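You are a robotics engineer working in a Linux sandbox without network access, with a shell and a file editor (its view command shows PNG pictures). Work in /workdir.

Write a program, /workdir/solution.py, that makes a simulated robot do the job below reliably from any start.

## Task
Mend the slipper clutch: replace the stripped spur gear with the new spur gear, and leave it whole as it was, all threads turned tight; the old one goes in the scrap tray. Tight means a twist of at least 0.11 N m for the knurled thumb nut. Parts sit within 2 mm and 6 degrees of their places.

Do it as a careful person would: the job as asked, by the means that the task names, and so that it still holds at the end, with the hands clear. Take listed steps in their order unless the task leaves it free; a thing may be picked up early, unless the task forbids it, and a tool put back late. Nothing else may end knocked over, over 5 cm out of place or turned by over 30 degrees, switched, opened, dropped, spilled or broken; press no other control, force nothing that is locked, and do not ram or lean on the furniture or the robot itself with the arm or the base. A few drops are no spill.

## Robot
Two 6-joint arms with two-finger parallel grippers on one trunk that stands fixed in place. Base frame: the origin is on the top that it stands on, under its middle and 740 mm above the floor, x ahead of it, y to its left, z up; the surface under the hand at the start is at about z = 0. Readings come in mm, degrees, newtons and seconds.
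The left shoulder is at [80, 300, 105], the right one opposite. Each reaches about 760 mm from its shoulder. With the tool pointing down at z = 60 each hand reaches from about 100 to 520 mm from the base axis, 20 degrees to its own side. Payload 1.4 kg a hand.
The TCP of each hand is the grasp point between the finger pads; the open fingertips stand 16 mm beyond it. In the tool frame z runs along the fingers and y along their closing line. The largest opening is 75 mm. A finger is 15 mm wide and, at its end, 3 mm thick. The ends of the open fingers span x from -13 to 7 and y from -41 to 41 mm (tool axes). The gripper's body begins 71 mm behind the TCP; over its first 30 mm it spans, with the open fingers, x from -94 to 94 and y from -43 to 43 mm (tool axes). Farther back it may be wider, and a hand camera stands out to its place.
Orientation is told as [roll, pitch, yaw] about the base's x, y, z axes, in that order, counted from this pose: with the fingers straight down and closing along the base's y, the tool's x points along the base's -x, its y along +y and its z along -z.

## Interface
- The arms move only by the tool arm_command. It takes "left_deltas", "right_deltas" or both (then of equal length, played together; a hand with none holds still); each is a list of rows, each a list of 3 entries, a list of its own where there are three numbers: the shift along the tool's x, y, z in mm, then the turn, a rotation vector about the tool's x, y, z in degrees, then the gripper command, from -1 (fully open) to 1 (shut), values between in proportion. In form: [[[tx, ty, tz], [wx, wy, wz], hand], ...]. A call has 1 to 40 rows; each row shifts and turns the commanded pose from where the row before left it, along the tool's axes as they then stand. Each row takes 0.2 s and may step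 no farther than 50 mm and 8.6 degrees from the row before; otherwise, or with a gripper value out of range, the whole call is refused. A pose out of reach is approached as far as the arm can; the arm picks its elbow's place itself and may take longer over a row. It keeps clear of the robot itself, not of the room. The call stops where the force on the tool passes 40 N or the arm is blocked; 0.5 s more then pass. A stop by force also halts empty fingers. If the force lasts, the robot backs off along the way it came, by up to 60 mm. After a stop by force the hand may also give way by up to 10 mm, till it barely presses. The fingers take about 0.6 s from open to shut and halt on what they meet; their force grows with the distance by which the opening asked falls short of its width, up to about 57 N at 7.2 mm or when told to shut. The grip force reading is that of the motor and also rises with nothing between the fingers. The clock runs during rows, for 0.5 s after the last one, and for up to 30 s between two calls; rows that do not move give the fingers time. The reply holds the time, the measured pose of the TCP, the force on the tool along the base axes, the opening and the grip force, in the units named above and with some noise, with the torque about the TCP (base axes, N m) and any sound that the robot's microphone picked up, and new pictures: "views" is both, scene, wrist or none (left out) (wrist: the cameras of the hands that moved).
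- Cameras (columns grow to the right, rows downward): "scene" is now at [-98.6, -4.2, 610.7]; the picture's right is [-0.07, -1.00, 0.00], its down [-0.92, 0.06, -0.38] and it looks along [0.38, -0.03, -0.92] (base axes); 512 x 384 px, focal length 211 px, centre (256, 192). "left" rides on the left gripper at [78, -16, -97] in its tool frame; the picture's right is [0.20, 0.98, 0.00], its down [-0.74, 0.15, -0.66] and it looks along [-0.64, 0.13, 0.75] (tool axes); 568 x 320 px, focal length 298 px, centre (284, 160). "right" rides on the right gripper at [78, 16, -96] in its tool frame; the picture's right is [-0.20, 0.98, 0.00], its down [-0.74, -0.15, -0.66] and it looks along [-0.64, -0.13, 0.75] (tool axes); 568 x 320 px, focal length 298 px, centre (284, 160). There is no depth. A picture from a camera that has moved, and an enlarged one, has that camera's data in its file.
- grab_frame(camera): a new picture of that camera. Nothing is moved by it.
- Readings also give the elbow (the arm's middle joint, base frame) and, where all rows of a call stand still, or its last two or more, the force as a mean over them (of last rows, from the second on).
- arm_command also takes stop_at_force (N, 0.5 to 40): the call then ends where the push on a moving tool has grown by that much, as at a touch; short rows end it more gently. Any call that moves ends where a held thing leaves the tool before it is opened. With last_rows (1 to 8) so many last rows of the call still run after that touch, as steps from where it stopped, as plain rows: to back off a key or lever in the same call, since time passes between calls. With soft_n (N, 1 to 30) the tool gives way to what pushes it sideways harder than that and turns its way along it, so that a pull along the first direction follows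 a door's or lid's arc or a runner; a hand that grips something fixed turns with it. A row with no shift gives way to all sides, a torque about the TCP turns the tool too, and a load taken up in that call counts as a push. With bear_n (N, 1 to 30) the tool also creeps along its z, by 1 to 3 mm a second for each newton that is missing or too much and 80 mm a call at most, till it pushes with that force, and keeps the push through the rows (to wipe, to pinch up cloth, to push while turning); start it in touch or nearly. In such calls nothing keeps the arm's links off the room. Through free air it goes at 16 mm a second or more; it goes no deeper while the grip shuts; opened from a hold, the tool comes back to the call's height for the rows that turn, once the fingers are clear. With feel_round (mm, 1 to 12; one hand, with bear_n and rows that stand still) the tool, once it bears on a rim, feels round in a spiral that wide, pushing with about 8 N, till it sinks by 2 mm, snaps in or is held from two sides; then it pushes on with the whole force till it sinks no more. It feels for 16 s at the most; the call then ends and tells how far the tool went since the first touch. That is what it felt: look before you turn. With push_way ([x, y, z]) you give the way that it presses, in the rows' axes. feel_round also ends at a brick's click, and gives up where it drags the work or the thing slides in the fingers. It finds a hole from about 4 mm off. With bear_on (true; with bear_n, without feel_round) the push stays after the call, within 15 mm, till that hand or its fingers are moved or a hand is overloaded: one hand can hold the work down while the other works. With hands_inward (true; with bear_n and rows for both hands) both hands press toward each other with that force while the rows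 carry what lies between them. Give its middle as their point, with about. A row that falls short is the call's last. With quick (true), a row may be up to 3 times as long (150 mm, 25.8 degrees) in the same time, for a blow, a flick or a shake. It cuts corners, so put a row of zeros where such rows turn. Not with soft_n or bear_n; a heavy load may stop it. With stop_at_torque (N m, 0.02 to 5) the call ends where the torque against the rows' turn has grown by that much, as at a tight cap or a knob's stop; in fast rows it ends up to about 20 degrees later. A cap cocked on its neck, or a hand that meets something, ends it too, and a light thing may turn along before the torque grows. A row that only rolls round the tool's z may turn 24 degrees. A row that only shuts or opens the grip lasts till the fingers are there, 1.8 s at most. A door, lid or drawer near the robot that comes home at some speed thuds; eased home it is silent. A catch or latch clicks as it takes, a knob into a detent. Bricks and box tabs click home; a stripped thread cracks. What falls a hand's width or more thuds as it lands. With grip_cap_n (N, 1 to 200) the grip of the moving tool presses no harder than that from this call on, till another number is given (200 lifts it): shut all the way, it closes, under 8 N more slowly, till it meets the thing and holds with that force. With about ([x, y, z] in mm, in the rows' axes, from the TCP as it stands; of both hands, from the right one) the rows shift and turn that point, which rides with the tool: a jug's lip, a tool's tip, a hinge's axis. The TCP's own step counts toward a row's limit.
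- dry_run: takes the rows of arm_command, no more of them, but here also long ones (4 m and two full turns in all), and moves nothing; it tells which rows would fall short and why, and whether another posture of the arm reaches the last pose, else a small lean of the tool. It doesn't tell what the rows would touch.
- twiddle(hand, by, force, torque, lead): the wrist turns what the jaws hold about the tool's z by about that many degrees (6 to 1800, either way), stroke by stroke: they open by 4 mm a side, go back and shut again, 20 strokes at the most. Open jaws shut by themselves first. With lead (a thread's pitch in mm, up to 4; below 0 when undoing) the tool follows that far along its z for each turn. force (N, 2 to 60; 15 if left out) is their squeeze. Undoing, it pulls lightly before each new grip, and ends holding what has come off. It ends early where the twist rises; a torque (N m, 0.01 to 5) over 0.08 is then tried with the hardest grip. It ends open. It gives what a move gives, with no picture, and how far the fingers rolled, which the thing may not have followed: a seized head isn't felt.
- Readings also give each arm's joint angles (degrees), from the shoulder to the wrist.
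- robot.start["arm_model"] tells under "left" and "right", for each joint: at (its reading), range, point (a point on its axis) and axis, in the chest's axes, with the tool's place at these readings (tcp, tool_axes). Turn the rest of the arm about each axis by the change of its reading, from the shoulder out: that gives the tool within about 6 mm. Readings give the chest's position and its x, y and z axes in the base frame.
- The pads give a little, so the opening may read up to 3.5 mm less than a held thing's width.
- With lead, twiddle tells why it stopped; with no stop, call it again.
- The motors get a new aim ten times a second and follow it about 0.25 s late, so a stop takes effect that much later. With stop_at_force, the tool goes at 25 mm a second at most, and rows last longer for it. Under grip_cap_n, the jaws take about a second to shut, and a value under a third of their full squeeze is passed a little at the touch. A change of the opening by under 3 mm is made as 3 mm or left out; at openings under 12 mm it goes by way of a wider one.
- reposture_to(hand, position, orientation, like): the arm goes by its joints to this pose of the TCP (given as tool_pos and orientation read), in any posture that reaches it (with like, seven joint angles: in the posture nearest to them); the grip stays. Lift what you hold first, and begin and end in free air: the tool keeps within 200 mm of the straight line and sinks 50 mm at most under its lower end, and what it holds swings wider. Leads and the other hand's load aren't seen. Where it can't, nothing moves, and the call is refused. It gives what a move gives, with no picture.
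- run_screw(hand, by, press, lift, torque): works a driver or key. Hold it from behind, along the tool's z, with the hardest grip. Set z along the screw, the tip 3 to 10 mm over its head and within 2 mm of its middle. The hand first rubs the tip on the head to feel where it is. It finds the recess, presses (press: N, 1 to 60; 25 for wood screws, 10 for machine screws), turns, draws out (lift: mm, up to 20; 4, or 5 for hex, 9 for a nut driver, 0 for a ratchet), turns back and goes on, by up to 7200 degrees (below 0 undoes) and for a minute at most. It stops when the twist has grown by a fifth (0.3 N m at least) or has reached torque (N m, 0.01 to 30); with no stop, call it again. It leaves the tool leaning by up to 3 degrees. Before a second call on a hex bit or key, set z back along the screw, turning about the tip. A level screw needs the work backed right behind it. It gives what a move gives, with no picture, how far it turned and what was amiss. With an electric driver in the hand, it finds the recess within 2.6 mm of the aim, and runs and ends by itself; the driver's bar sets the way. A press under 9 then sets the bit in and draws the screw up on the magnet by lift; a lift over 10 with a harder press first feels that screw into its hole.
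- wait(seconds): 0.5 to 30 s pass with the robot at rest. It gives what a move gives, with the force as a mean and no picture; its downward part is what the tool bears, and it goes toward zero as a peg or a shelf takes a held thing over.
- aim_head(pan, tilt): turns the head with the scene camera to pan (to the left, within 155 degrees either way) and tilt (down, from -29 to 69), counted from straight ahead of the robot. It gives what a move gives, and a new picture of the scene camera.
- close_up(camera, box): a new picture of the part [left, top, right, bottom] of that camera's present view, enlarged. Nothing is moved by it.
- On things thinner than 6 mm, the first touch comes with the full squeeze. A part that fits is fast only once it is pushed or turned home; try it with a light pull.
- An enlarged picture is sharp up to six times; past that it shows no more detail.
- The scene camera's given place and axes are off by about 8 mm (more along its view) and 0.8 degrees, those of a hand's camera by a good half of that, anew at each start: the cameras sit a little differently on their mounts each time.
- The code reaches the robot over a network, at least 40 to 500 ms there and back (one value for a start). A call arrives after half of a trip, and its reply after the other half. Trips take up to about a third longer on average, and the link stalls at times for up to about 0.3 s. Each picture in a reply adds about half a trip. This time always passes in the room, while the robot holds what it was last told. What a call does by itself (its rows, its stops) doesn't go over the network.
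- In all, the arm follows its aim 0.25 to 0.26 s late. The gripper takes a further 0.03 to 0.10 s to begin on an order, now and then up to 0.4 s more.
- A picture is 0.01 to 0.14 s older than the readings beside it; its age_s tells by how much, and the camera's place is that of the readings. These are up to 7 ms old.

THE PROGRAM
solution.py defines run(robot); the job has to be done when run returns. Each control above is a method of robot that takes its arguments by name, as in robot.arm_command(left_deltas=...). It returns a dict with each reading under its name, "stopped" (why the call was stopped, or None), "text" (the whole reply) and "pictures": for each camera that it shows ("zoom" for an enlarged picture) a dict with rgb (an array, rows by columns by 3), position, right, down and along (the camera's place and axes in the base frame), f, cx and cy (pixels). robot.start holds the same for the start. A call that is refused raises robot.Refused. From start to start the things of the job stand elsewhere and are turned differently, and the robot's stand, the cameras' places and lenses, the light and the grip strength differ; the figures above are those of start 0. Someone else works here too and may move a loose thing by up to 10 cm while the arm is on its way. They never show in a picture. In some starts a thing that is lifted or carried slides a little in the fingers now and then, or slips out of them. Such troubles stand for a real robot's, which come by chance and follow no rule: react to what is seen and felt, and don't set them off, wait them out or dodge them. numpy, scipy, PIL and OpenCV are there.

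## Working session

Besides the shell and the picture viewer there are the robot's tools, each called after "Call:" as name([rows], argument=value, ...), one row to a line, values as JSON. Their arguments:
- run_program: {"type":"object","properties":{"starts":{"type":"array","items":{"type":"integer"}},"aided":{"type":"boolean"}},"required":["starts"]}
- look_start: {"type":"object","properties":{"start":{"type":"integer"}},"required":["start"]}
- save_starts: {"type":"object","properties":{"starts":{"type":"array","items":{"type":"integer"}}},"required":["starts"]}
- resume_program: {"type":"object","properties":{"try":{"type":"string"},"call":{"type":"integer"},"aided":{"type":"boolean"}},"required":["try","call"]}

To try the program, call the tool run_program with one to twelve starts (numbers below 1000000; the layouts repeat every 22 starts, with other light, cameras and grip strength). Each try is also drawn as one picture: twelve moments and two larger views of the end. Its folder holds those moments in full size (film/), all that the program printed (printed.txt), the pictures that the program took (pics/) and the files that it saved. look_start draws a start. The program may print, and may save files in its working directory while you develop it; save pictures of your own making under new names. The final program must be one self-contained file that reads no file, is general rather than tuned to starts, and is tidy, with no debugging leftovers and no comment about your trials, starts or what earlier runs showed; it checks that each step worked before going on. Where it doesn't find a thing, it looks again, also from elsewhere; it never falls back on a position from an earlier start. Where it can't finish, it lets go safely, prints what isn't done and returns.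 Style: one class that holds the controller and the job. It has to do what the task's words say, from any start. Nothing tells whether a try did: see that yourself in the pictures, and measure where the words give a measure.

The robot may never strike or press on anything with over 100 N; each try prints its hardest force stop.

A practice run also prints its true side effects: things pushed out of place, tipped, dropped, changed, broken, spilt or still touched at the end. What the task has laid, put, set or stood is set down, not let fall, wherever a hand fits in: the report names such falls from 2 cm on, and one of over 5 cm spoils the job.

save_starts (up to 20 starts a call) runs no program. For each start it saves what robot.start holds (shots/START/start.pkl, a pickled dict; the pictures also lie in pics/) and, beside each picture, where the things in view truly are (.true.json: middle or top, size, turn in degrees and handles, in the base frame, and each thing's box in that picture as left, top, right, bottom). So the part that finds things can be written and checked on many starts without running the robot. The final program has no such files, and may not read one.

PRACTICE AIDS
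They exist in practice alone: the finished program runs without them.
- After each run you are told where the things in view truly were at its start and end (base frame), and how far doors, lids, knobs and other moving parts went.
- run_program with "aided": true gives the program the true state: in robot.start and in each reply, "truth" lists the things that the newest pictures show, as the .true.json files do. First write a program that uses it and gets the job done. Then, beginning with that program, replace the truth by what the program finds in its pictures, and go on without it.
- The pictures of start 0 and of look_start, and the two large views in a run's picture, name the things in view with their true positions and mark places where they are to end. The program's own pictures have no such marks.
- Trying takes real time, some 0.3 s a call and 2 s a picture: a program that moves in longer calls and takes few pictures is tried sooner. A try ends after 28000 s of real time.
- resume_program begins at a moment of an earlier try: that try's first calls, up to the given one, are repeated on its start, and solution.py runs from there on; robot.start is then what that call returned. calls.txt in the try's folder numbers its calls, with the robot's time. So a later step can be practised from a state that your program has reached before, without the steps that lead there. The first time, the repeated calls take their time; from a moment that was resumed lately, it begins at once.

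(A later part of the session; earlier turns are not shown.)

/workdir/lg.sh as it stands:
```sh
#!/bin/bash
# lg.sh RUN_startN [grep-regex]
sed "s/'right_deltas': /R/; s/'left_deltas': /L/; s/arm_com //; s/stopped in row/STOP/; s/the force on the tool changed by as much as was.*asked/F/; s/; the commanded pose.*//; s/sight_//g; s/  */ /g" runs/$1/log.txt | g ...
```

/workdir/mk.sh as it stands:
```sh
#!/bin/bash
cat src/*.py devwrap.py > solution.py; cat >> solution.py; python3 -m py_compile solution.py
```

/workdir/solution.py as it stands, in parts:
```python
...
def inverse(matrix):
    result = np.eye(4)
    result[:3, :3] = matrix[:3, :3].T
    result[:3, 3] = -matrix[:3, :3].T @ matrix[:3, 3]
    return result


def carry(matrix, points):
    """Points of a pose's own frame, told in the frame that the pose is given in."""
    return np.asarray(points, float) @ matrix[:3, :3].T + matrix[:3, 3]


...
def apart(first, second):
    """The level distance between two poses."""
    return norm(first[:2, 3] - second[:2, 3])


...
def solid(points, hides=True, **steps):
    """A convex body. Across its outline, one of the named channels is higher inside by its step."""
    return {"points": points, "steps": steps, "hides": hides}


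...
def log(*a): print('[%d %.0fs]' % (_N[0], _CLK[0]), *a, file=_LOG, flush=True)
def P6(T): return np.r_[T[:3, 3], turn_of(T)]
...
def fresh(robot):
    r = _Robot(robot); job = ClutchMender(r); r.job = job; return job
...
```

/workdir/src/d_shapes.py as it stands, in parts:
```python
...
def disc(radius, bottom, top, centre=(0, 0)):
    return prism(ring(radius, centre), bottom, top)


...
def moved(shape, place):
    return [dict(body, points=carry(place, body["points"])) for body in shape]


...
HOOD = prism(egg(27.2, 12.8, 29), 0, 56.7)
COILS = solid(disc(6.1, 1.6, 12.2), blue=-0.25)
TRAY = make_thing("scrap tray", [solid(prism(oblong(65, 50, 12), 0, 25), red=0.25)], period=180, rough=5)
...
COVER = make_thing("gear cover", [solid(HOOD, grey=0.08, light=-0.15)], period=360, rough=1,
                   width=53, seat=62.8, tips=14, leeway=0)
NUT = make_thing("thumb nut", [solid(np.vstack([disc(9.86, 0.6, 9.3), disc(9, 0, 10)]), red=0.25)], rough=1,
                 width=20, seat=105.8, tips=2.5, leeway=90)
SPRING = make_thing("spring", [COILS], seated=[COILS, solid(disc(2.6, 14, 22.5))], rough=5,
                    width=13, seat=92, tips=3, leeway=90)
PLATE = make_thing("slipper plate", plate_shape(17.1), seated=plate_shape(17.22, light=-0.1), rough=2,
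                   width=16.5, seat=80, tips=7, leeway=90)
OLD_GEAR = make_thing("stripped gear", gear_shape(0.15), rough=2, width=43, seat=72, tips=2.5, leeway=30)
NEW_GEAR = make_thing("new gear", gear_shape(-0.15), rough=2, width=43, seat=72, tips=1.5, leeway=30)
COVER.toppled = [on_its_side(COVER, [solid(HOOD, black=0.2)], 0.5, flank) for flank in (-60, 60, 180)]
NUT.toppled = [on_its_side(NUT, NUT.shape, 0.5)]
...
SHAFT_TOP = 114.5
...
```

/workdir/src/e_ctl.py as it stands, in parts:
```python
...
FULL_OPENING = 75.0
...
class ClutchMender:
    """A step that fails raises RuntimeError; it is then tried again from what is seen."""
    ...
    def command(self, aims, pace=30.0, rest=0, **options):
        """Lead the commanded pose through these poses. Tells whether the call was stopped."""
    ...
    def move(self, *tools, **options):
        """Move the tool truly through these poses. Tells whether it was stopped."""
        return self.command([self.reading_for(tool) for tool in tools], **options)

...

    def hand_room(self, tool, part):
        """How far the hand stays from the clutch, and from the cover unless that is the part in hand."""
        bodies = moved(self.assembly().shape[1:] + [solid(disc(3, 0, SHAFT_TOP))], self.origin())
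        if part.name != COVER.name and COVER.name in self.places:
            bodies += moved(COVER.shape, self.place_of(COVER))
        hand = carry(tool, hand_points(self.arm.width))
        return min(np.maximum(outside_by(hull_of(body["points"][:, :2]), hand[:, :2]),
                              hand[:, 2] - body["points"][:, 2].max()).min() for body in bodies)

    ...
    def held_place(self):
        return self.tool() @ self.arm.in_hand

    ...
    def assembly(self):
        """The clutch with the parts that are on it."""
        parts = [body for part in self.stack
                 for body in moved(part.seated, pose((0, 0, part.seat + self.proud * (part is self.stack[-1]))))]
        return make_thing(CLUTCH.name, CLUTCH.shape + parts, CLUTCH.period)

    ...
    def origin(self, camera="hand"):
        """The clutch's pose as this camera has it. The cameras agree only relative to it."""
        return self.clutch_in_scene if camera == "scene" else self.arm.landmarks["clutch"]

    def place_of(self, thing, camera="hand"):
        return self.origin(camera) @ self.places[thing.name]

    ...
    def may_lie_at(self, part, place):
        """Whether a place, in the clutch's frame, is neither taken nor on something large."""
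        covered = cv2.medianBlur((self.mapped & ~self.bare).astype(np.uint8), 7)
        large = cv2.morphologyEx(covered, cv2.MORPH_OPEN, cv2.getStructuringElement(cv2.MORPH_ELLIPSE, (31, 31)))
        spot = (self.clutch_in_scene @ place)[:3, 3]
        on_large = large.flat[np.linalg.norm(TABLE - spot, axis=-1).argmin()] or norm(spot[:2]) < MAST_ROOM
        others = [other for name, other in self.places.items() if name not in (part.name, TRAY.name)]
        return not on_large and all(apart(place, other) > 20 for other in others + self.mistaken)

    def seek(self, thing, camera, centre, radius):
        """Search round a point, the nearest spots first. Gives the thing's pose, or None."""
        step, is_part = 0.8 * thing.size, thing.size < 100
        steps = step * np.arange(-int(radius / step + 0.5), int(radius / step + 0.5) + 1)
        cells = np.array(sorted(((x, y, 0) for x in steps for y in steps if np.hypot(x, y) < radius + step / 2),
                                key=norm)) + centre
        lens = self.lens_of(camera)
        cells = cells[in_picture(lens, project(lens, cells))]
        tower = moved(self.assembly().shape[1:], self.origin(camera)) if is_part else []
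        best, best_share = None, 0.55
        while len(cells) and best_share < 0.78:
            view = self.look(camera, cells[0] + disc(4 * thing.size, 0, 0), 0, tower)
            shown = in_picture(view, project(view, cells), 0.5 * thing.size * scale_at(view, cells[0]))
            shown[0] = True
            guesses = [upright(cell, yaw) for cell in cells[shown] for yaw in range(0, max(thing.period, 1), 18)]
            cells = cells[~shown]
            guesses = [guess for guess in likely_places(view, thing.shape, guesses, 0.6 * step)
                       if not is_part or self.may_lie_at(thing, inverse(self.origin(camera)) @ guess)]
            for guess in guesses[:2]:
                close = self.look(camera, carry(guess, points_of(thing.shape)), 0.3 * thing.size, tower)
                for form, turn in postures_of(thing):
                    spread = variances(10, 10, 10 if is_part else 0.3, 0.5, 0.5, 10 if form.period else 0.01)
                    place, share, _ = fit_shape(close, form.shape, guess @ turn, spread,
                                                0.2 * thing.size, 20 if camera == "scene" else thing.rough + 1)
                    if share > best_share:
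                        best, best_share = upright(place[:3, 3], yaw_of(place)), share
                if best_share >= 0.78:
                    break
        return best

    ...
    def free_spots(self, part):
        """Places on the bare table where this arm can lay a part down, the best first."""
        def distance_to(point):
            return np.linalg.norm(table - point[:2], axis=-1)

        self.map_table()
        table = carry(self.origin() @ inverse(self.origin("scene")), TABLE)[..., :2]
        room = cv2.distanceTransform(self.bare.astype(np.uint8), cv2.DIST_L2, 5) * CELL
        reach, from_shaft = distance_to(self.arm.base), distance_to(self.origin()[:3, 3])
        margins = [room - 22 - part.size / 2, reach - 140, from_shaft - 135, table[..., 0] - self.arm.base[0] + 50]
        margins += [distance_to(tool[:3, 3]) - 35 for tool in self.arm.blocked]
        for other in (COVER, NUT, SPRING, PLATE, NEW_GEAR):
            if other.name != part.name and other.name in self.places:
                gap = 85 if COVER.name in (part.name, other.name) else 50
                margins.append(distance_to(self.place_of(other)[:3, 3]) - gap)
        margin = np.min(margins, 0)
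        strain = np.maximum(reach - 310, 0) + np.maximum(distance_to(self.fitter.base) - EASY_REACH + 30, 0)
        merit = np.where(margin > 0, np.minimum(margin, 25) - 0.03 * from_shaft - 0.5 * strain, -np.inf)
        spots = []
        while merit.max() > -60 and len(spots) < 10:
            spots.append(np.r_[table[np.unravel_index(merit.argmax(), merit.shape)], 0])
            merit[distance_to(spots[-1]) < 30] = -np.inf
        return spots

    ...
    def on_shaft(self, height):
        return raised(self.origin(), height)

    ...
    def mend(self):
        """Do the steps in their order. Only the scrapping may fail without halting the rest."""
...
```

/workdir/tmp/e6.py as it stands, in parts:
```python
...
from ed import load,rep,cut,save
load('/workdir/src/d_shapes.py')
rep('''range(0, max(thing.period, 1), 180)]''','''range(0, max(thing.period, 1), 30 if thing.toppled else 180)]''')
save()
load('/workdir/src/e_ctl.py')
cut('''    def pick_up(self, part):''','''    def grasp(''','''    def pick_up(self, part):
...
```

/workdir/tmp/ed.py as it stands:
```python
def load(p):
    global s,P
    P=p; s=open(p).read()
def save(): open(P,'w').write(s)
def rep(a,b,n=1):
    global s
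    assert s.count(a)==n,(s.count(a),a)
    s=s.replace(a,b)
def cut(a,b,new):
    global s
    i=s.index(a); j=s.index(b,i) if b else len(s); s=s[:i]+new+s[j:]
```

```bash
cd /workdir && cat > tmp/e.py <<'E'
import ed
ed.load('/workdir/src/d_shapes.py')
ed.rep("blue=-0.25)","gold=0.2)",2)
ed.rep('''COVER.toppled = [''','''PARTS = [COVER, NUT, SPRING, PLATE, OLD_GEAR, NEW_GEAR]
COVER.toppled = [''')
ed.save()
ed.load('/workdir/src/e_ctl.py')
ed.cut('    def hand_room','        hand = carry(tool, hand_points','''    def others_than(self, thing):
        """The loose parts besides this thing."""
        return [part for part in PARTS if part.name != thing.name and part.name in self.places]

    def hand_room(self, tool, thing):
        """How far the hand stays from the clutch and from the loose parts besides this thing."""
        bodies = moved(self.assembly().shape[1:] + [solid(disc(3, 0, SHAFT_TOP))], self.origin())
        for other in self.others_than(thing):
            bodies += moved(other.shape[:1], self.place_of(other)) if other is not self.arm.held else []
''')
ed.cut("        others = [other for name, other in self.places.items()","    def seek(",'''        taken = any(apart(place, self.places[other.name]) < min(20, 0.7 * part.size) for other in self.others_than(part))
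        return not (on_large or taken or any(apart(place, other) < 20 for other in self.mistaken))

''')
ed.rep('''        for other in (COVER, NUT, SPRING, PLATE, NEW_GEAR):
            if other.name != part.name and other.name in self.places:
                gap = 85 if COVER.name in (part.name, other.name) else 50
                margins.append(distance_to(self.place_of(other)[:3, 3]) - gap)
''','''        for other in self.others_than(part):
            gap = 85 if COVER.name in (part.name, other.name) else 50
            margins.append(distance_to(self.place_of(other)[:3, 3]) - gap)
''')
ed.save()
E
(cd tmp && python3 e.py); awk 'length>120' src/*.py
cat > drop.py <<'E'
class _Stop(BaseException): pass
def run(robot):
    job = fresh(robot)
    rng = np.random.default_rng(int(abs(robot.start['right_tool_pos'][0] * 10 + robot.start['left_tool_pos'][2] * 1000) + abs(job.scene['f']) * 100))
    st = dict(armed=None, done=set(), since=None); out = []
    globals()['MOST_TROUBLES'] = 60
    go = ClutchMender.go
    def go_(self, *tools, **k):
        part = self.arm.held
        if part and st['armed'] == part.name and _sys._getframe(1).f_code.co_name in ('hover_over', 'travel') and len(tools) > 3:
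            st['armed'] = None; i = int(rng.integers(1, len(tools) - 1))
            go(self, *tools[:i], **k)
            log('DROP', part.name, 'step', i, len(tools), 'clutch frame', P6(inverse(self.on_shaft(0)) @ self.held_place())[:3]); st['since'] = _N[0]
            self.arm.grip = float(np.clip(1 - 2 * (self.arm.width + 10) / FULL_OPENING, -1, 1)); self.move(*tools[i:i + 2])
            self.arm.grip = 1.0; self.command([], rest=5)
            return go(self, *tools[i:], **k)
        return go(self, *tools, **k)
    ClutchMender.go = go_
    look = ClutchMender.look
    def look_(self, *a, **k):
        if st['since'] and _N[0] - st['since'] > LIMIT: raise _Stop()
        return look(self, *a, **k)
    ClutchMender.look = look_
    handle = ClutchMender.handle
    def handle_(self, arm, part, deliver):
        key = (part.name, deliver.__name__)
        if key not in st['done'] and rng.random() < CHANCE.get(part.name, 1): st['armed'] = part.name
        st['done'].add(key); self.troubles = []
        ok = handle(self, arm, part, deliver)
        if st['since']: out.append('%s:%s%d' % (part.name.split()[-1], '' if ok else 'FAIL', _N[0] - st['since']))
        st['since'] = st['armed'] = None
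        if not ok: raise _Stop()
        return ok
    ClutchMender.handle = handle_
    thread = ClutchMender.start_thread
    def thread_(self):
        if thread(self): out.append('threaded:%s' % (st['since'] and _N[0] - st['since'])); st['since'] = None; raise _Stop()
        return False
    ClutchMender.start_thread = thread_
    globals()['print'] = lambda *a, **k: __builtins__['print'](*a, **k) if 'file' in k else log('PRINT', *a)
    try: job.mend()
    except _Stop: pass
    _sys.stdout.write(' '.join(out) + (' LOST' if st['since'] else '') + ' calls %d\n' % _N[0])
LIMIT = 330; CHANCE = {}
E
./mk.sh < drop.py; python3 -c "
import solution" && mkdir -p old/src_053 && cp src/*.py old/src_053
```

```text
        taken = any(apart(place, self.places[other.name]) < min(20, 0.7 * part.size) for other in self.others_than(part))
```

```bash
cd /workdir && sed -i "s/__builtins__\['print'\]/__import__('builtins').print/" drop.py && cat > tmp/e.py <<'E'
import ed
ed.load('/workdir/src/e_ctl.py')
ed.rep('''        taken = any(apart(place, self.places[other.name]) < min(20, 0.7 * part.size) for other in self.others_than(part))
''','''        gap = min(20, 0.7 * part.size)
        taken = any(apart(place, self.places[other.name]) < gap for other in self.others_than(part))
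''')
ed.save()
E
(cd tmp && python3 e.py); ./mk.sh < drop.py; cp src/*.py old/src_053
```

```text
(no output)
```

Call:
run_program(starts=[2212,2213,2214,2215,2216,2217,2218,2219,2220,2221,2222,2226], aided=true)

```text
start 2212: the program ran to its end; ended at 569 s after 382 calls; force stops 0; side effects: none; picture: runs/053_start2212/film.png
truly, at the start (base frame, mm): new spur gear middle [56.0, -126.0, 24.0], turned -35.0 degrees; gear cover middle [320.0, -207.0, 92.0], turned -45.0 degrees; scrap tray top [467.0, -382.0, 4.0], turned -45.0 degrees; scrap tray middle [467.0, -382.0, 13.0], turned -45.0 degrees; leaflet middle [592.0, -110.0, 133.0], turned -52.0 degrees; peg block middle [98.0, -156.0, 13.0], turned -35.0 degrees
truly, at the end (base frame, mm): new spur gear middle [56.0, -126.0, 24.0], turned -35.0 degrees; slipper plate middle [315.0, -202.0, 86.0], turned -45.0 degrees; slipper spring middle [315.0, -202.0, 99.0], turned -45.0 degrees; knurled thumb nut middle [315.0, -202.0, 111.0], turned -45.0 degrees; gear cover middle [309.0, 140.0, 23.0], turned -27.0 degrees; stripped spur gear middle [315.0, -202.0, 76.0], turned -45.0 degrees; scrap tray top [467.0, -382.0, 4.0], turned -45.0 degrees; peg block middle [98.0, -156.0, 13.0], turned -35.0 degrees; scrap tray middle [467.0, -382.0, 13.0], turned -45.0 degrees; leaflet middle [592.0, -110.0, 133.0], turned -52.0 degrees
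 LOST calls 382

start 2213: the program ran to its end; ended at 405 s after 396 calls; force stops 0; side effects: none; picture: runs/053_start2213/film.png
truly, at the start (base frame, mm): new spur gear middle [186.0, 41.0, 24.0], turned -76.0 degrees; gear cover middle [320.0, -207.0, 92.0], turned -45.0 degrees; scrap tray top [467.0, -382.0, 4.0], turned -45.0 degrees; scrap tray middle [467.0, -382.0, 13.0], turned -45.0 degrees; leaflet middle [564.0, -51.0, 133.0], turned -39.0 degrees; peg block middle [198.0, -10.0, 13.0], turned -76.0 degrees
truly, at the end (base frame, mm): new spur gear middle [186.0, 41.0, 24.0], turned -76.0 degrees; slipper plate middle [315.0, -202.0, 86.0], turned -45.0 degrees; knurled thumb nut middle [315.0, -202.0, 111.0], turned -45.0 degrees; gear cover middle [150.0, -293.0, 29.0], turned 171.0 degrees; stripped spur gear middle [315.0, -202.0, 76.0], turned -45.0 degrees; scrap tray top [467.0, -382.0, 4.0], turned -45.0 degrees; scrap tray middle [467.0, -382.0, 13.0], turned -45.0 degrees; peg block middle [198.0, -10.0, 13.0], turned -76.0 degrees; leaflet middle [564.0, -51.0, 133.0], turned -39.0 degrees
 LOST calls 396

start 2214: the program ran to its end; ended at 1520 s after 983 calls; force stops 0; side effects: sl nut is still touched; picture: runs/053_start2214/film.png
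truly, at the start (base frame, mm): new spur gear middle [177.0, 37.0, 24.0], turned -38.0 degrees; gear cover middle [355.0, -171.0, 92.0], turned -45.0 degrees; scrap tray top [502.0, -346.0, 4.0], turned -45.0 degrees; scrap tray middle [502.0, -346.0, 13.0], turned -45.0 degrees; peg block middle [218.0, 5.0, 13.0], turned -38.0 degrees; leaflet middle [590.0, -23.0, 133.0], turned -26.0 degrees
truly, at the end (base frame, mm): new spur gear middle [350.0, -166.0, 76.0], turned -143.0 degrees; slipper plate middle [350.0, -166.0, 86.0], turned -45.0 degrees; slipper spring middle [349.0, -166.0, 99.0], turned 31.0 degrees; knurled thumb nut middle [350.0, -166.0, 115.0], turned -133.0 degrees; gear cover middle [264.0, -298.0, 29.0], turned -1.0 degrees; stripped spur gear middle [502.0, -340.0, 8.0], turned 174.0 degrees; scrap tray top [502.0, -346.0, 4.0], turned -45.0 degrees; peg block middle [218.0, 5.0, 13.0], turned -38.0 degrees; scrap tray middle [502.0, -346.0, 13.0], turned -45.0 degrees; leaflet middle [590.0, -23.0, 133.0], turned -26.0 degrees
cover:87 nut:42 spring:66 plate:31 gear:41 gear:33 threaded:None calls 983

start 2215: the program ran to its end; ended at 718 s after 646 calls; force stops 0; side effects: none; picture: runs/053_start2215/film.png
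truly, at the start (base frame, mm): new spur gear middle [177.0, 50.0, 24.0], turned -23.0 degrees; gear cover middle [355.0, -171.0, 92.0], turned -45.0 degrees; scrap tray top [502.0, -346.0, 4.0], turned -45.0 degrees; scrap tray middle [502.0, -346.0, 13.0], turned -45.0 degrees; peg block middle [224.0, 30.0, 13.0], turned -23.0 degrees; leaflet middle [534.0, 62.0, 133.0], turned -52.0 degrees
truly, at the end (base frame, mm): new spur gear middle [177.0, 50.0, 24.0], turned -23.0 degrees; slipper plate middle [138.0, -118.0, 17.0], turned -8.0 degrees; knurled thumb nut middle [191.0, -145.0, 5.0], turned 165.0 degrees; gear cover middle [263.0, -299.0, 29.0], turned 0.0 degrees; stripped spur gear middle [350.0, -166.0, 76.0], turned -45.0 degrees; scrap tray top [502.0, -346.0, 4.0], turned -45.0 degrees; peg block middle [224.0, 30.0, 13.0], turned -23.0 degrees; scrap tray middle [502.0, -346.0, 13.0], turned -45.0 degrees; leaflet middle [534.0, 62.0, 133.0], turned -52.0 degrees
cover:42 nut:39 spring:41 LOST calls 646

start 2216: the program ran to its end; ended at 172 s after 212 calls; force stops 0; side effects: none; picture: runs/053_start2216/film.png
truly, at the start (base frame, mm): new spur gear middle [413.0, 194.0, 24.0], turned -119.0 degrees; gear cover middle [182.0, -2.0, 92.0], turned -135.0 degrees; scrap tray top [7.0, -148.0, 4.0], turned -135.0 degrees; peg block middle [387.0, 148.0, 13.0], turned -119.0 degrees; leaflet middle [443.0, -119.0, 133.0], turned -123.0 degrees; scrap tray middle [7.0, -148.0, 13.0], turned -135.0 degrees
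truly, at the end (base frame, mm): new spur gear middle [413.0, 194.0, 24.0], turned -119.0 degrees; slipper plate middle [187.0, 4.0, 86.0], turned -135.0 degrees; knurled thumb nut middle [187.0, 4.0, 111.0], turned -135.0 degrees; gear cover middle [198.0, 117.0, 27.0], turned -68.0 degrees; stripped spur gear middle [187.0, 4.0, 76.0], turned -135.0 degrees; scrap tray top [7.0, -148.0, 4.0], turned -135.0 degrees; leaflet middle [443.0, -119.0, 133.0], turned -123.0 degrees; peg block middle [387.0, 148.0, 13.0], turned -119.0 degrees; scrap tray middle [7.0, -148.0, 13.0], turned -135.0 degrees; duct tape middle [99.0, -587.0, 24.0], turned -135.0 degrees
cover:FAIL147 calls 212

start 2217: the program ran to its end; ended at 207 s after 170 calls; force stops 0; side effects: none; picture: runs/053_start2217/film.png
truly, at the start (base frame, mm): new spur gear middle [100.0, -146.0, 24.0], turned -59.0 degrees; gear cover middle [355.0, -171.0, 92.0], turned -45.0 degrees; scrap tray top [502.0, -346.0, 4.0], turned -45.0 degrees; scrap tray middle [502.0, -346.0, 13.0], turned -45.0 degrees; leaflet middle [514.0, -2.0, 133.0], turned -35.0 degrees; peg block middle [127.0, -190.0, 13.0], turned -59.0 degrees
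truly, at the end (base frame, mm): new spur gear middle [100.0, -146.0, 24.0], turned -59.0 degrees; gear cover middle [356.0, -171.0, 93.0], turned -43.0 degrees; scrap tray top [502.0, -346.0, 4.0], turned -45.0 degrees; leaflet middle [514.0, -2.0, 133.0], turned -35.0 degrees; peg block middle [127.0, -190.0, 13.0], turned -59.0 degrees; scrap tray middle [502.0, -346.0, 13.0], turned -45.0 degrees
cover:FAIL116 calls 170

start 2218: the program ran to its end; ended at 921 s after 783 calls; force stops 0; side effects: none; picture: runs/053_start2218/film.png
truly, at the start (base frame, mm): new spur gear middle [318.0, 243.0, 24.0], turned -155.0 degrees; gear cover middle [182.0, -2.0, 92.0], turned -135.0 degrees; scrap tray top [7.0, -148.0, 4.0], turned -135.0 degrees; peg block middle [271.0, 221.0, 13.0], turned -155.0 degrees; leaflet middle [453.0, -72.0, 133.0], turned -132.0 degrees; duct tape middle [99.0, -587.0, 24.0], turned -135.0 degrees
truly, at the end (base frame, mm): new spur gear middle [318.0, 243.0, 24.0], turned -155.0 degrees; slipper plate middle [187.0, 4.0, 86.0], turned -135.0 degrees; gear cover middle [316.0, 116.0, 29.0], turned -36.0 degrees; stripped spur gear middle [187.0, 4.0, 76.0], turned -135.0 degrees; scrap tray top [7.0, -148.0, 4.0], turned -135.0 degrees; peg block middle [271.0, 221.0, 13.0], turned -155.0 degrees; scrap tray middle [7.0, -148.0, 13.0], turned -135.0 degrees; leaflet middle [453.0, -72.0, 133.0], turned -132.0 degrees
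cover:169 nut:100 LOST calls 783

start 2219: the program ran to its end; ended at 596 s after 386 calls; force stops 0; side effects: none; picture: runs/053_start2219/film.png
truly, at the start (base frame, mm): new spur gear middle [136.0, 75.0, 24.0], turned -42.0 degrees; gear cover middle [284.0, -171.0, 92.0], turned -45.0 degrees; scrap tray top [431.0, -346.0, 4.0], turned -45.0 degrees; scrap tray middle [431.0, -346.0, 13.0], turned -45.0 degrees; peg block middle [175.0, 40.0, 13.0], turned -42.0 degrees; leaflet middle [517.0, -6.0, 133.0], turned -54.0 degrees
truly, at the end (base frame, mm): new spur gear middle [136.0, 75.0, 24.0], turned -42.0 degrees; slipper plate middle [279.0, -166.0, 86.0], turned -45.0 degrees; slipper spring middle [279.0, -166.0, 99.0], turned -45.0 degrees; knurled thumb nut middle [279.0, -166.0, 111.0], turned -45.0 degrees; gear cover middle [341.0, -278.0, 23.0], turned -70.0 degrees; stripped spur gear middle [279.0, -166.0, 76.0], turned -45.0 degrees; scrap tray top [431.0, -346.0, 4.0], turned -45.0 degrees; peg block middle [175.0, 40.0, 13.0], turned -42.0 degrees; scrap tray middle [431.0, -346.0, 13.0], turned -45.0 degrees; leaflet middle [517.0, -6.0, 133.0], turned -54.0 degrees
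 LOST calls 386

start 2220: the program ran to its end; ended at 384 s after 377 calls; force stops 0; side effects: none; picture: runs/053_start2220/film.png
truly, at the start (base frame, mm): new spur gear middle [147.0, -172.0, 24.0], turned -73.0 degrees; gear cover middle [355.0, -171.0, 92.0], turned -45.0 degrees; scrap tray top [502.0, -346.0, 4.0], turned -45.0 degrees; scrap tray middle [502.0, -346.0, 13.0], turned -45.0 degrees; peg block middle [163.0, -222.0, 13.0], turned -73.0 degrees; leaflet middle [552.0, 54.0, 133.0], turned -40.0 degrees; notebook middle [14.0, 615.0, 7.0], turned -53.0 degrees
truly, at the end (base frame, mm): new spur gear middle [147.0, -172.0, 24.0], turned -73.0 degrees; slipper plate middle [350.0, -166.0, 86.0], turned -45.0 degrees; slipper spring middle [350.0, -166.0, 99.0], turned -45.0 degrees; knurled thumb nut middle [350.0, -166.0, 111.0], turned -45.0 degrees; gear cover middle [30.0, 161.0, 29.0], turned 41.0 degrees; stripped spur gear middle [350.0, -166.0, 76.0], turned -45.0 degrees; scrap tray top [502.0, -346.0, 4.0], turned -45.0 degrees; peg block middle [163.0, -222.0, 13.0], turned -73.0 degrees; scrap tray middle [502.0, -346.0, 13.0], turned -45.0 degrees
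 LOST calls 377

start 2221: the program ran to its end; ended at 985 s after 882 calls; force stops 0; side effects: sl worn was dropped, not set down; picture: runs/053_start2221/film.png
truly, at the start (base frame, mm): new spur gear middle [154.0, 241.0, 24.0], turned -98.0 degrees; gear cover middle [182.0, -2.0, 92.0], turned -135.0 degrees; scrap tray top [7.0, -148.0, 4.0], turned -135.0 degrees; leaflet middle [435.0, -73.0, 133.0], turned -147.0 degrees; peg block middle [147.0, 189.0, 13.0], turned -98.0 degrees; scrap tray middle [7.0, -148.0, 13.0], turned -135.0 degrees
truly, at the end (base frame, mm): new spur gear middle [193.0, 216.0, 12.0], turned -99.0 degrees; slipper plate middle [352.0, 313.0, 6.0], turned -17.0 degrees; slipper spring middle [326.0, 236.0, 7.0], turned -61.0 degrees; knurled thumb nut middle [246.0, 217.0, 5.0], turned -149.0 degrees; gear cover middle [316.0, 125.0, 29.0], turned -34.0 degrees; stripped spur gear middle [13.0, -143.0, 8.0], turned -3.0 degrees; peg block middle [147.0, 189.0, 13.0], turned -98.0 degrees; scrap tray middle [11.0, -144.0, 13.0], turned -136.0 degrees; leaflet middle [435.0, -73.0, 133.0], turned -147.0 degrees
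cover:42 nut:41 spring:113 plate:31 gear:92 LOST calls 882

start 2222: the program ran to its end; ended at 659 s after 488 calls; force stops 0; side effects: none; picture: runs/053_start2222/film.png
truly, at the start (base frame, mm): new spur gear middle [407.0, 239.0, 24.0], turned -129.0 degrees; gear cover middle [182.0, -2.0, 92.0], turned -135.0 degrees; scrap tray top [7.0, -148.0, 4.0], turned -135.0 degrees; peg block middle [374.0, 199.0, 13.0], turned -129.0 degrees; leaflet middle [465.0, -81.0, 133.0], turned -146.0 degrees; scrap tray middle [7.0, -148.0, 13.0], turned -135.0 degrees; duct tape middle [99.0, -587.0, 24.0], turned -135.0 degrees
truly, at the end (base frame, mm): new spur gear middle [407.0, 239.0, 24.0], turned -129.0 degrees; slipper plate middle [187.0, 3.0, 86.0], turned -134.0 degrees; slipper spring middle [192.0, 173.0, 6.0], turned 131.0 degrees; gear cover middle [99.0, 129.0, 29.0], turned -80.0 degrees; stripped spur gear middle [187.0, 4.0, 76.0], turned -135.0 degrees; scrap tray top [7.0, -148.0, 4.0], turned -135.0 degrees; peg block middle [374.0, 199.0, 13.0], turned -129.0 degrees; leaflet middle [465.0, -81.0, 133.0], turned -146.0 degrees; scrap tray middle [7.0, -148.0, 13.0], turned -135.0 degrees; duct tape middle [99.0, -587.0, 24.0], turned -135.0 degrees
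cover:42 nut:41 spring:FAIL232 calls 488

start 2226: the program ran to its end; ended at 261 s after 427 calls; force stops 0; side effects: none; picture: runs/053_start2226/film.png
truly, at the start (base frame, mm): new spur gear middle [143.0, 166.0, 24.0], turned -83.0 degrees; gear cover middle [284.0, -101.0, 92.0], turned -45.0 degrees; scrap tray top [431.0, -276.0, 4.0], turned -45.0 degrees; scrap tray middle [431.0, -276.0, 13.0], turned -45.0 degrees; leaflet middle [551.0, -6.0, 133.0], turned -38.0 degrees; peg block middle [150.0, 114.0, 13.0], turned -83.0 degrees
truly, at the end (base frame, mm): new spur gear middle [108.0, 205.0, 12.0], turned 149.0 degrees; gear cover middle [284.0, -101.0, 92.0], turned -45.0 degrees; scrap tray top [431.0, -276.0, 4.0], turned -45.0 degrees; peg block middle [150.0, 114.0, 13.0], turned -83.0 degrees; scrap tray middle [431.0, -276.0, 13.0], turned -45.0 degrees
 LOST calls 427
```

```bash
cd /workdir; cat > dr.sh <<'E'
#!/bin/bash
# last drop of a run, condensed
W=${W:-150} ./lg.sh $1 'DROP|>>> (tip|snap|pick|recover|handle|take|lay|scrap)|!!!|<<< form|<<< seek|TRUTH|heard|<<< on_shaft' | tac | awk '{print} /DROP/{exit}' | tac | sed 's/np.float64//' | awk '{k=$3" "$4" "$5} k==p && /seek None/{n++; next} {if(n) print "   (+"n" more)"; n=0; p=k; print}' | head -${2:-30}
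E
chmod +x dr.sh; for s in 2212 2213 2215 2216 2217; do echo == $s; ./dr.sh 053_start$s 26; done
```

```text
== 2212
[51 75s] DROP gear cover step 8 19 clutch frame [-90.38 -30.66 133.69]
[52 77s] {R4} [212.8, -146.6, 162.1] [-0.1, 1.3, 25.1] F [1.3, 2.0, 1.7] T [-0.02, 0.04, -0.02] w 62.6 0.0 ['heard: thud']
[53 80s] !!! lay_aside the gear cover slipped out of the fingers
[54 82s] TRUTH gear cover ([320.0, -207.0, 92.0], -45.0, 0) -> ([309.0, 140.0, 23.0], -27.0, 90)
[54 82s] >>> recover gear cover
[63 87s] <<< seek [ 272.13 -196.24 1.52 0. 0. -45.97]
[73 108s] !!! form_of the gear cover is not where it seemed to be
[73 108s] !!! stand_up the gear cover is not where it seemed to be
[73 108s] !!! recover the gear cover is not where it seemed to be
[73 108s] >>> recover gear cover
[82 118s] <<< seek None
   (+6 more)
[145 207s] <<< seek [ 39.01 -231.09 16.17 -0. -0. -90.55]
[156 231s] !!! form_of the gear cover is not where it seemed to be
[156 231s] !!! stand_up the gear cover is not where it seemed to be
[156 231s] !!! recover the gear cover is not where it seemed to be
[156 231s] >>> recover gear cover
[165 238s] <<< seek None
   (+3 more)
[216 292s] <<< seek [ 282.24 -143.31 12.95 0. 0. -46.08]
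[227 328s] !!! form_of the gear cover is not where it seemed to be
[227 328s] !!! stand_up the gear cover is not where it seemed to be
[227 328s] !!! recover the gear cover is not where it seemed to be
[227 328s] >>> recover gear cover
[236 337s] <<< seek None
   (+6 more)
== 2213
[46 63s] DROP gear cover step 12 17 clutch frame [ 79.53 -133.3 134.89]
[47 64s] {R2} [272.1, -367.1, 135.9] [-1.3, 0.1, -20.4] F [1.6, -0.1, 1.3] T [-0.02, 0.03, -0.01] w 62.7 0.1 ['heard: thud']
[48 67s] !!! lay_aside the gear cover slipped out of the fingers
[49 69s] TRUTH gear cover ([320.0, -207.0, 92.0], -45.0, 0) -> ([150.0, -293.0, 29.0], 171.0, 180)
[49 69s] >>> recover gear cover
[58 73s] <<< seek [ 375.01 -304.43 2.68 -0. -0. -135.68]
[68 89s] !!! form_of the gear cover is not where it seemed to be
[68 89s] !!! stand_up the gear cover is not where it seemed to be
[68 89s] !!! recover the gear cover is not where it seemed to be
[68 89s] >>> recover gear cover
[79 98s] <<< seek None
[89 109s] <<< seek [ 346.55 -204.48 7.02 0. 0. -10.26]
[99 130s] <<< form_of (360, 53)
[99 130s] >>> pick_up gear cover
[100 135s] !!! pick_up the gear cover is out of reach
[100 135s] >>> recover gear cover
[105 141s] <<< on_shaft None
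[106 141s] <<< on_shaft None
[107 141s] <<< on_shaft None
[108 141s] <<< on_shaft None
[109 141s] <<< on_shaft None
[110 141s] <<< on_shaft None
[111 141s] <<< on_shaft None
[112 141s] <<< on_shaft None
[113 141s] <<< on_shaft None
[114 141s] <<< on_shaft None
== 2215
[315 506s] DROP slipper plate step 15 19 clutch frame [-203.62 -84.87 135.21]
[316 507s] {R2} [144.7, -84.3, 102.4] [2.4, 5.4, 65.2] F [-0.4, -0.3, 2.1] T [-0.07, 0.02, 0.0] w 25.5 0.1 ['heard: thud']
[317 510s] !!! lay_aside the slipper plate slipped out of the fingers
[318 511s] TRUTH slipper plate ([350.0, -166.0, 86.0], -45.0, 0) -> ([138.0, -118.0, 17.0], -8.0, 90)
[318 511s] >>> recover slipper plate
[328 516s] <<< seek None
   (+9 more)
[439 579s] !!! seek_again the slipper plate is not to be found
[439 579s] !!! recover the slipper plate is not to be found
[440 586s] >>> recover slipper plate
[448 590s] <<< seek None
   (+9 more)
[559 651s] !!! seek_again the slipper plate is not to be found
[559 651s] !!! recover the slipper plate is not to be found
[560 658s] >>> recover slipper plate
[569 662s] <<< seek None
== 2216
[65 71s] DROP gear cover step 18 21 clutch frame [-166.36 -62.21 106.25]
[66 72s] {L2} [263.1, 174.4, 82.0] [-2.5, 5.6, -32.5] F [0.3, -0.2, 0.6] T [-0.01, 0.02, -0.05] w 62.6 0.1 ['heard: thud']
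[67 75s] !!! lay_aside the gear cover slipped out of the fingers
[68 77s] TRUTH gear cover ([182.0, -2.0, 92.0], -135.0, 0) -> ([198.0, 117.0, 27.0], -68.0, 90)
[68 77s] >>> recover gear cover
[79 82s] <<< seek [222.38 131.15 13.78 0. 0. 21.62]
[89 101s] <<< form_of (360, (54.4))
[89 101s] >>> tip gear cover
[111 126s] !!! tip the hand met something on its way down
[111 126s] !!! stand_up the hand met something on its way down
[111 126s] !!! recover the hand met something on its way down
[111 126s] >>> recover gear cover
[137 129s] !!! seek_again there is no clear way for the arm
[137 129s] !!! recover there is no clear way for the arm
[137 129s] >>> recover gear cover
[162 140s] !!! seek_again there is no clear way for the arm
[162 140s] !!! recover there is no clear way for the arm
[162 140s] >>> recover gear cover
[187 151s] !!! seek_again there is no clear way for the arm
[187 151s] !!! recover there is no clear way for the arm
[187 151s] >>> recover gear cover
[212 162s] !!! seek_again there is no clear way for the arm
[212 162s] !!! recover there is no clear way for the arm
== 2217
[54 63s] DROP gear cover step 1 14 clutch frame [ -1.26 -0.66 134.2 ]
[56 67s] !!! lay_aside the gear cover slipped out of the fingers
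[57 69s] >>> recover gear cover
[65 74s] <<< seek [ 456.03 -148.25 0.29 0. 0. -45.1 ]
[75 89s] !!! form_of the gear cover is not where it seemed to be
[75 89s] !!! stand_up the gear cover is not where it seemed to be
[75 89s] !!! recover the gear cover is not where it seemed to be
[75 89s] >>> recover gear cover
[81 97s] <<< seek None
[86 103s] <<< seek [ 417.2 -139.84 -8.09 -0. -0. -127.71]
[96 118s] !!! form_of the gear cover is not where it seemed to be
[96 118s] !!! stand_up the gear cover is not where it seemed to be
[96 118s] !!! recover the gear cover is not where it seemed to be
[96 118s] >>> recover gear cover
[104 125s] <<< seek [ 386.47 -147.81 4.25 -0. -0. -151.16]
[114 141s] !!! form_of the gear cover is not where it seemed to be
[114 141s] !!! stand_up the gear cover is not where it seemed to be
[114 141s] !!! recover the gear cover is not where it seemed to be
[114 141s] >>> recover gear cover
[119 151s] !!! recover the clutch is not where it was
[131 166s] >>> recover gear cover
[136 169s] !!! recover the clutch is not where it was
[148 184s] >>> recover gear cover
[153 188s] !!! recover the clutch is not where it was
[165 203s] >>> recover gear cover
[170 206s] !!! recover the clutch is not where it was
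```

```bash
cd /workdir && for s in 2218 2219 2220 2221 2222 2226; do echo == $s; ./dr.sh 053_start$s 24; done
```

```text
== 2218
[450 717s] DROP spring step 2 13 clutch frame [-10.53 -22.34 130.77]
[451 718s] {L2} [156.7, 80.7, 152.1] [0.1, 1.4, -62.9] F [1.8, -1.7, 0.6] T [0.04, 0.0, -0.02] w 21.4 0.0 ['heard: thud']
[452 720s] !!! lay_aside the spring slipped out of the fingers
[453 721s] TRUTH slipper spring ([187.0, 4.0, 99.0], -135.0, 0) -> ([184.0, 11.0, 13.0], -147.0, 0)
[453 721s] >>> recover spring
[459 725s] <<< seek [183.37 0.63 -4.46 0. 0. -0. ]
[469 739s] !!! form_of the spring is not where it seemed to be
[469 739s] !!! stand_up the spring is not where it seemed to be
[469 739s] !!! recover the spring is not where it seemed to be
[469 739s] >>> recover spring
[474 746s] <<< on_shaft None
[475 746s] <<< on_shaft None
[476 746s] <<< on_shaft None
[477 746s] <<< on_shaft None
[478 746s] <<< on_shaft None
[505 752s] <<< seek None
   (+9 more)
[698 863s] !!! seek_again the spring is not to be found
[698 863s] !!! recover the spring is not to be found
[699 875s] >>> recover spring
[704 882s] <<< on_shaft None
[705 882s] <<< on_shaft None
[706 882s] <<< on_shaft None
[707 882s] <<< on_shaft None
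== 2219
[48 80s] DROP gear cover step 10 18 clutch frame [ 54.96 -100.81 134.56]
[49 82s] {R2} [245.6, -301.6, 162.6] [-1.0, 1.5, -18.6] F [-1.2, 0.3, -1.5] T [0.02, -0.01, -0.06] w 62.7 0.1 ['heard: thud']
[50 85s] !!! lay_aside the gear cover slipped out of the fingers
[51 87s] TRUTH gear cover ([284.0, -171.0, 92.0], -45.0, 0) -> ([341.0, -278.0, 23.0], -70.0, 90)
[51 87s] >>> recover gear cover
[59 92s] <<< seek None
[64 103s] <<< seek [ 331.05 -163.31 -6.58 0. 0. 101.91]
[74 125s] <<< form_of (360, (65.11473670974873))
[74 125s] >>> tip gear cover
[76 133s] !!! tip the gear cover is out of reach
[76 133s] !!! stand_up the gear cover is out of reach
[76 133s] !!! recover the gear cover is out of reach
[76 133s] >>> recover gear cover
[81 140s] <<< on_shaft None
[82 140s] <<< on_shaft None
[83 140s] <<< on_shaft None
[84 140s] <<< on_shaft None
[85 140s] <<< on_shaft None
[86 140s] <<< on_shaft None
[87 140s] <<< on_shaft None
[88 140s] <<< on_shaft None
[89 140s] <<< on_shaft None
[90 140s] <<< on_shaft None
[91 140s] <<< on_shaft None
== 2220
[46 67s] DROP gear cover step 11 21 clutch frame [-108.92 -60.33 132.48]
[47 69s] {R4} [204.6, -95.4, 161.0] [1.1, -4.7, 51.1] F [1.5, 0.4, 0.1] T [0.02, -0.03, -0.04] w 62.8 0.0 ['heard: thud']
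[48 72s] !!! lay_aside the gear cover slipped out of the fingers
[49 74s] TRUTH gear cover ([355.0, -171.0, 92.0], -45.0, 0) -> ([30.0, 161.0, 29.0], 41.0, 180)
[49 74s] >>> recover gear cover
[60 78s] <<< seek None
   (+7 more)
[124 171s] <<< seek [ 27.73 171.16 -2.61 0. 0. 41.4 ]
[133 190s] <<< form_of (360, 53)
[133 190s] >>> handle left gear cover
[152 211s] >>> pick_up gear cover
[196 229s] <<< seek [ 19.08 155.93 -6.51 0. 0. 41.2 ]
[229 249s] !!! pick_up the gear cover is not between the fingers
[229 249s] >>> recover gear cover
[239 256s] <<< seek [ 18.46 156.85 -1.66 0. 0. 40.97]
[249 273s] <<< form_of (360, 53)
[249 273s] >>> pick_up gear cover
[291 301s] !!! pick_up the gear cover is not between the fingers
[291 301s] >>> recover gear cover
[301 306s] <<< seek [ 18.16 155.74 -1.23 0. 0. 40.94]
[311 324s] <<< form_of (360, 53)
[311 324s] >>> pick_up gear cover
[348 347s] !!! pick_up the gear cover is not between the fingers
[348 347s] >>> recover gear cover
== 2221
[551 753s] DROP new gear step 6 23 clutch frame [-153.45 -148.7 136.23]
[552 754s] {L4} [180.3, 198.0, 155.3] [-0.5, -1.9, -25.2] F [-0.9, -0.2, -2.0] T [-0.03, 0.02, -0.03] w 52.3 0.0 ['heard: thud']
[553 757s] !!! slide_on the new gear slipped out of the fingers
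[554 759s] TRUTH new spur gear ([154.0, 241.0, 24.0], -98.0, 1) -> ([193.0, 216.0, 12.0], -99.0, 23)
[554 759s] >>> recover new gear
[564 762s] <<< seek None
   (+9 more)
[650 816s] !!! seek_again the new gear is not to be found
[650 816s] !!! recover the new gear is not to be found
[651 824s] >>> recover new gear
[661 828s] <<< seek None
   (+9 more)
[747 883s] !!! seek_again the new gear is not to be found
[747 883s] !!! recover the new gear is not to be found
[748 890s] >>> recover new gear
[758 895s] <<< seek None
   (+9 more)
[846 950s] !!! seek_again the new gear is not to be found
[846 950s] !!! recover the new gear is not to be found
[847 958s] >>> recover new gear
[857 962s] <<< seek None
== 2222
[256 434s] DROP spring step 5 18 clutch frame [-37.69 -91.01 129.97]
[257 435s] {L2} [152.6, 120.2, 151.5] [0.9, -3.8, -62.6] F [0.7, -1.2, -0.1] T [0.0, 0.0, -0.02] w 21.4 0.1 ['heard: thud']
[258 437s] !!! lay_aside the spring slipped out of the fingers
[259 439s] TRUTH slipper spring ([187.0, 4.0, 99.0], -135.0, 0) -> ([150.0, 83.0, 6.0], -174.0, 90)
[259 439s] >>> recover spring
[264 442s] <<< seek [137.25 83.72 -2.73 0. 0. 94.68]
[274 455s] <<< form_of (180, (12.1))
[274 455s] >>> tip spring
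[283 469s] !!! tip the hand met something on its way down
[283 469s] !!! stand_up the hand met something on its way down
[283 469s] !!! recover the hand met something on its way down
[283 469s] >>> recover spring
[289 475s] <<< seek [138.21 82.9 -2.45 0. 0. 93.59]
[299 487s] <<< form_of (180, (12.1))
[299 487s] >>> tip spring
[303 497s] TRUTH slipper spring ([150.0, 83.0, 6.0], -174.0, 90) -> ([163.0, 104.0, 6.0], -46.0, 90)
[304 497s] TRUTH slipper spring ([163.0, 104.0, 6.0], -46.0, 90) -> ([177.0, 127.0, 6.0], -49.0, 90)
[305 497s] TRUTH slipper spring ([177.0, 127.0, 6.0], -49.0, 90) -> ([188.0, 165.0, 6.0], 131.0, 90)
[306 500s] TRUTH slipper spring ([188.0, 165.0, 6.0], 131.0, 90) -> ([192.0, 173.0, 6.0], 131.0, 90)
[326 500s] <<< seek None
[352 523s] <<< seek [188.07 173.05 -8.42 0. 0. 43.54]
[367 558s] !!! tip the hand met something on its way down
[367 558s] !!! stand_up the hand met something on its way down
[367 558s] !!! recover the hand met something on its way down
== 2226
[54 63s] DROP new gear step 5 19 clutch frame [-286.34 74.66 134.83]
[55 64s] {L4} [113.6, 149.5, 155.0] [-0.8, -0.4, -65.2] F [0.6, -0.1, 0.2] T [0.02, -0.02, 0.06] w 51.8 0.0 ['heard: thud']
[56 67s] !!! lay_aside the new gear slipped out of the fingers
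[57 69s] TRUTH new spur gear ([143.0, 166.0, 24.0], -83.0, 0) -> ([108.0, 205.0, 12.0], 149.0, 157)
[57 69s] >>> recover new gear
[65 72s] <<< seek None
   (+8 more)
[153 129s] <<< seek [111.17 186.67 0.46 0. 0. -0. ]
[154 136s] >>> pick_up new gear
```

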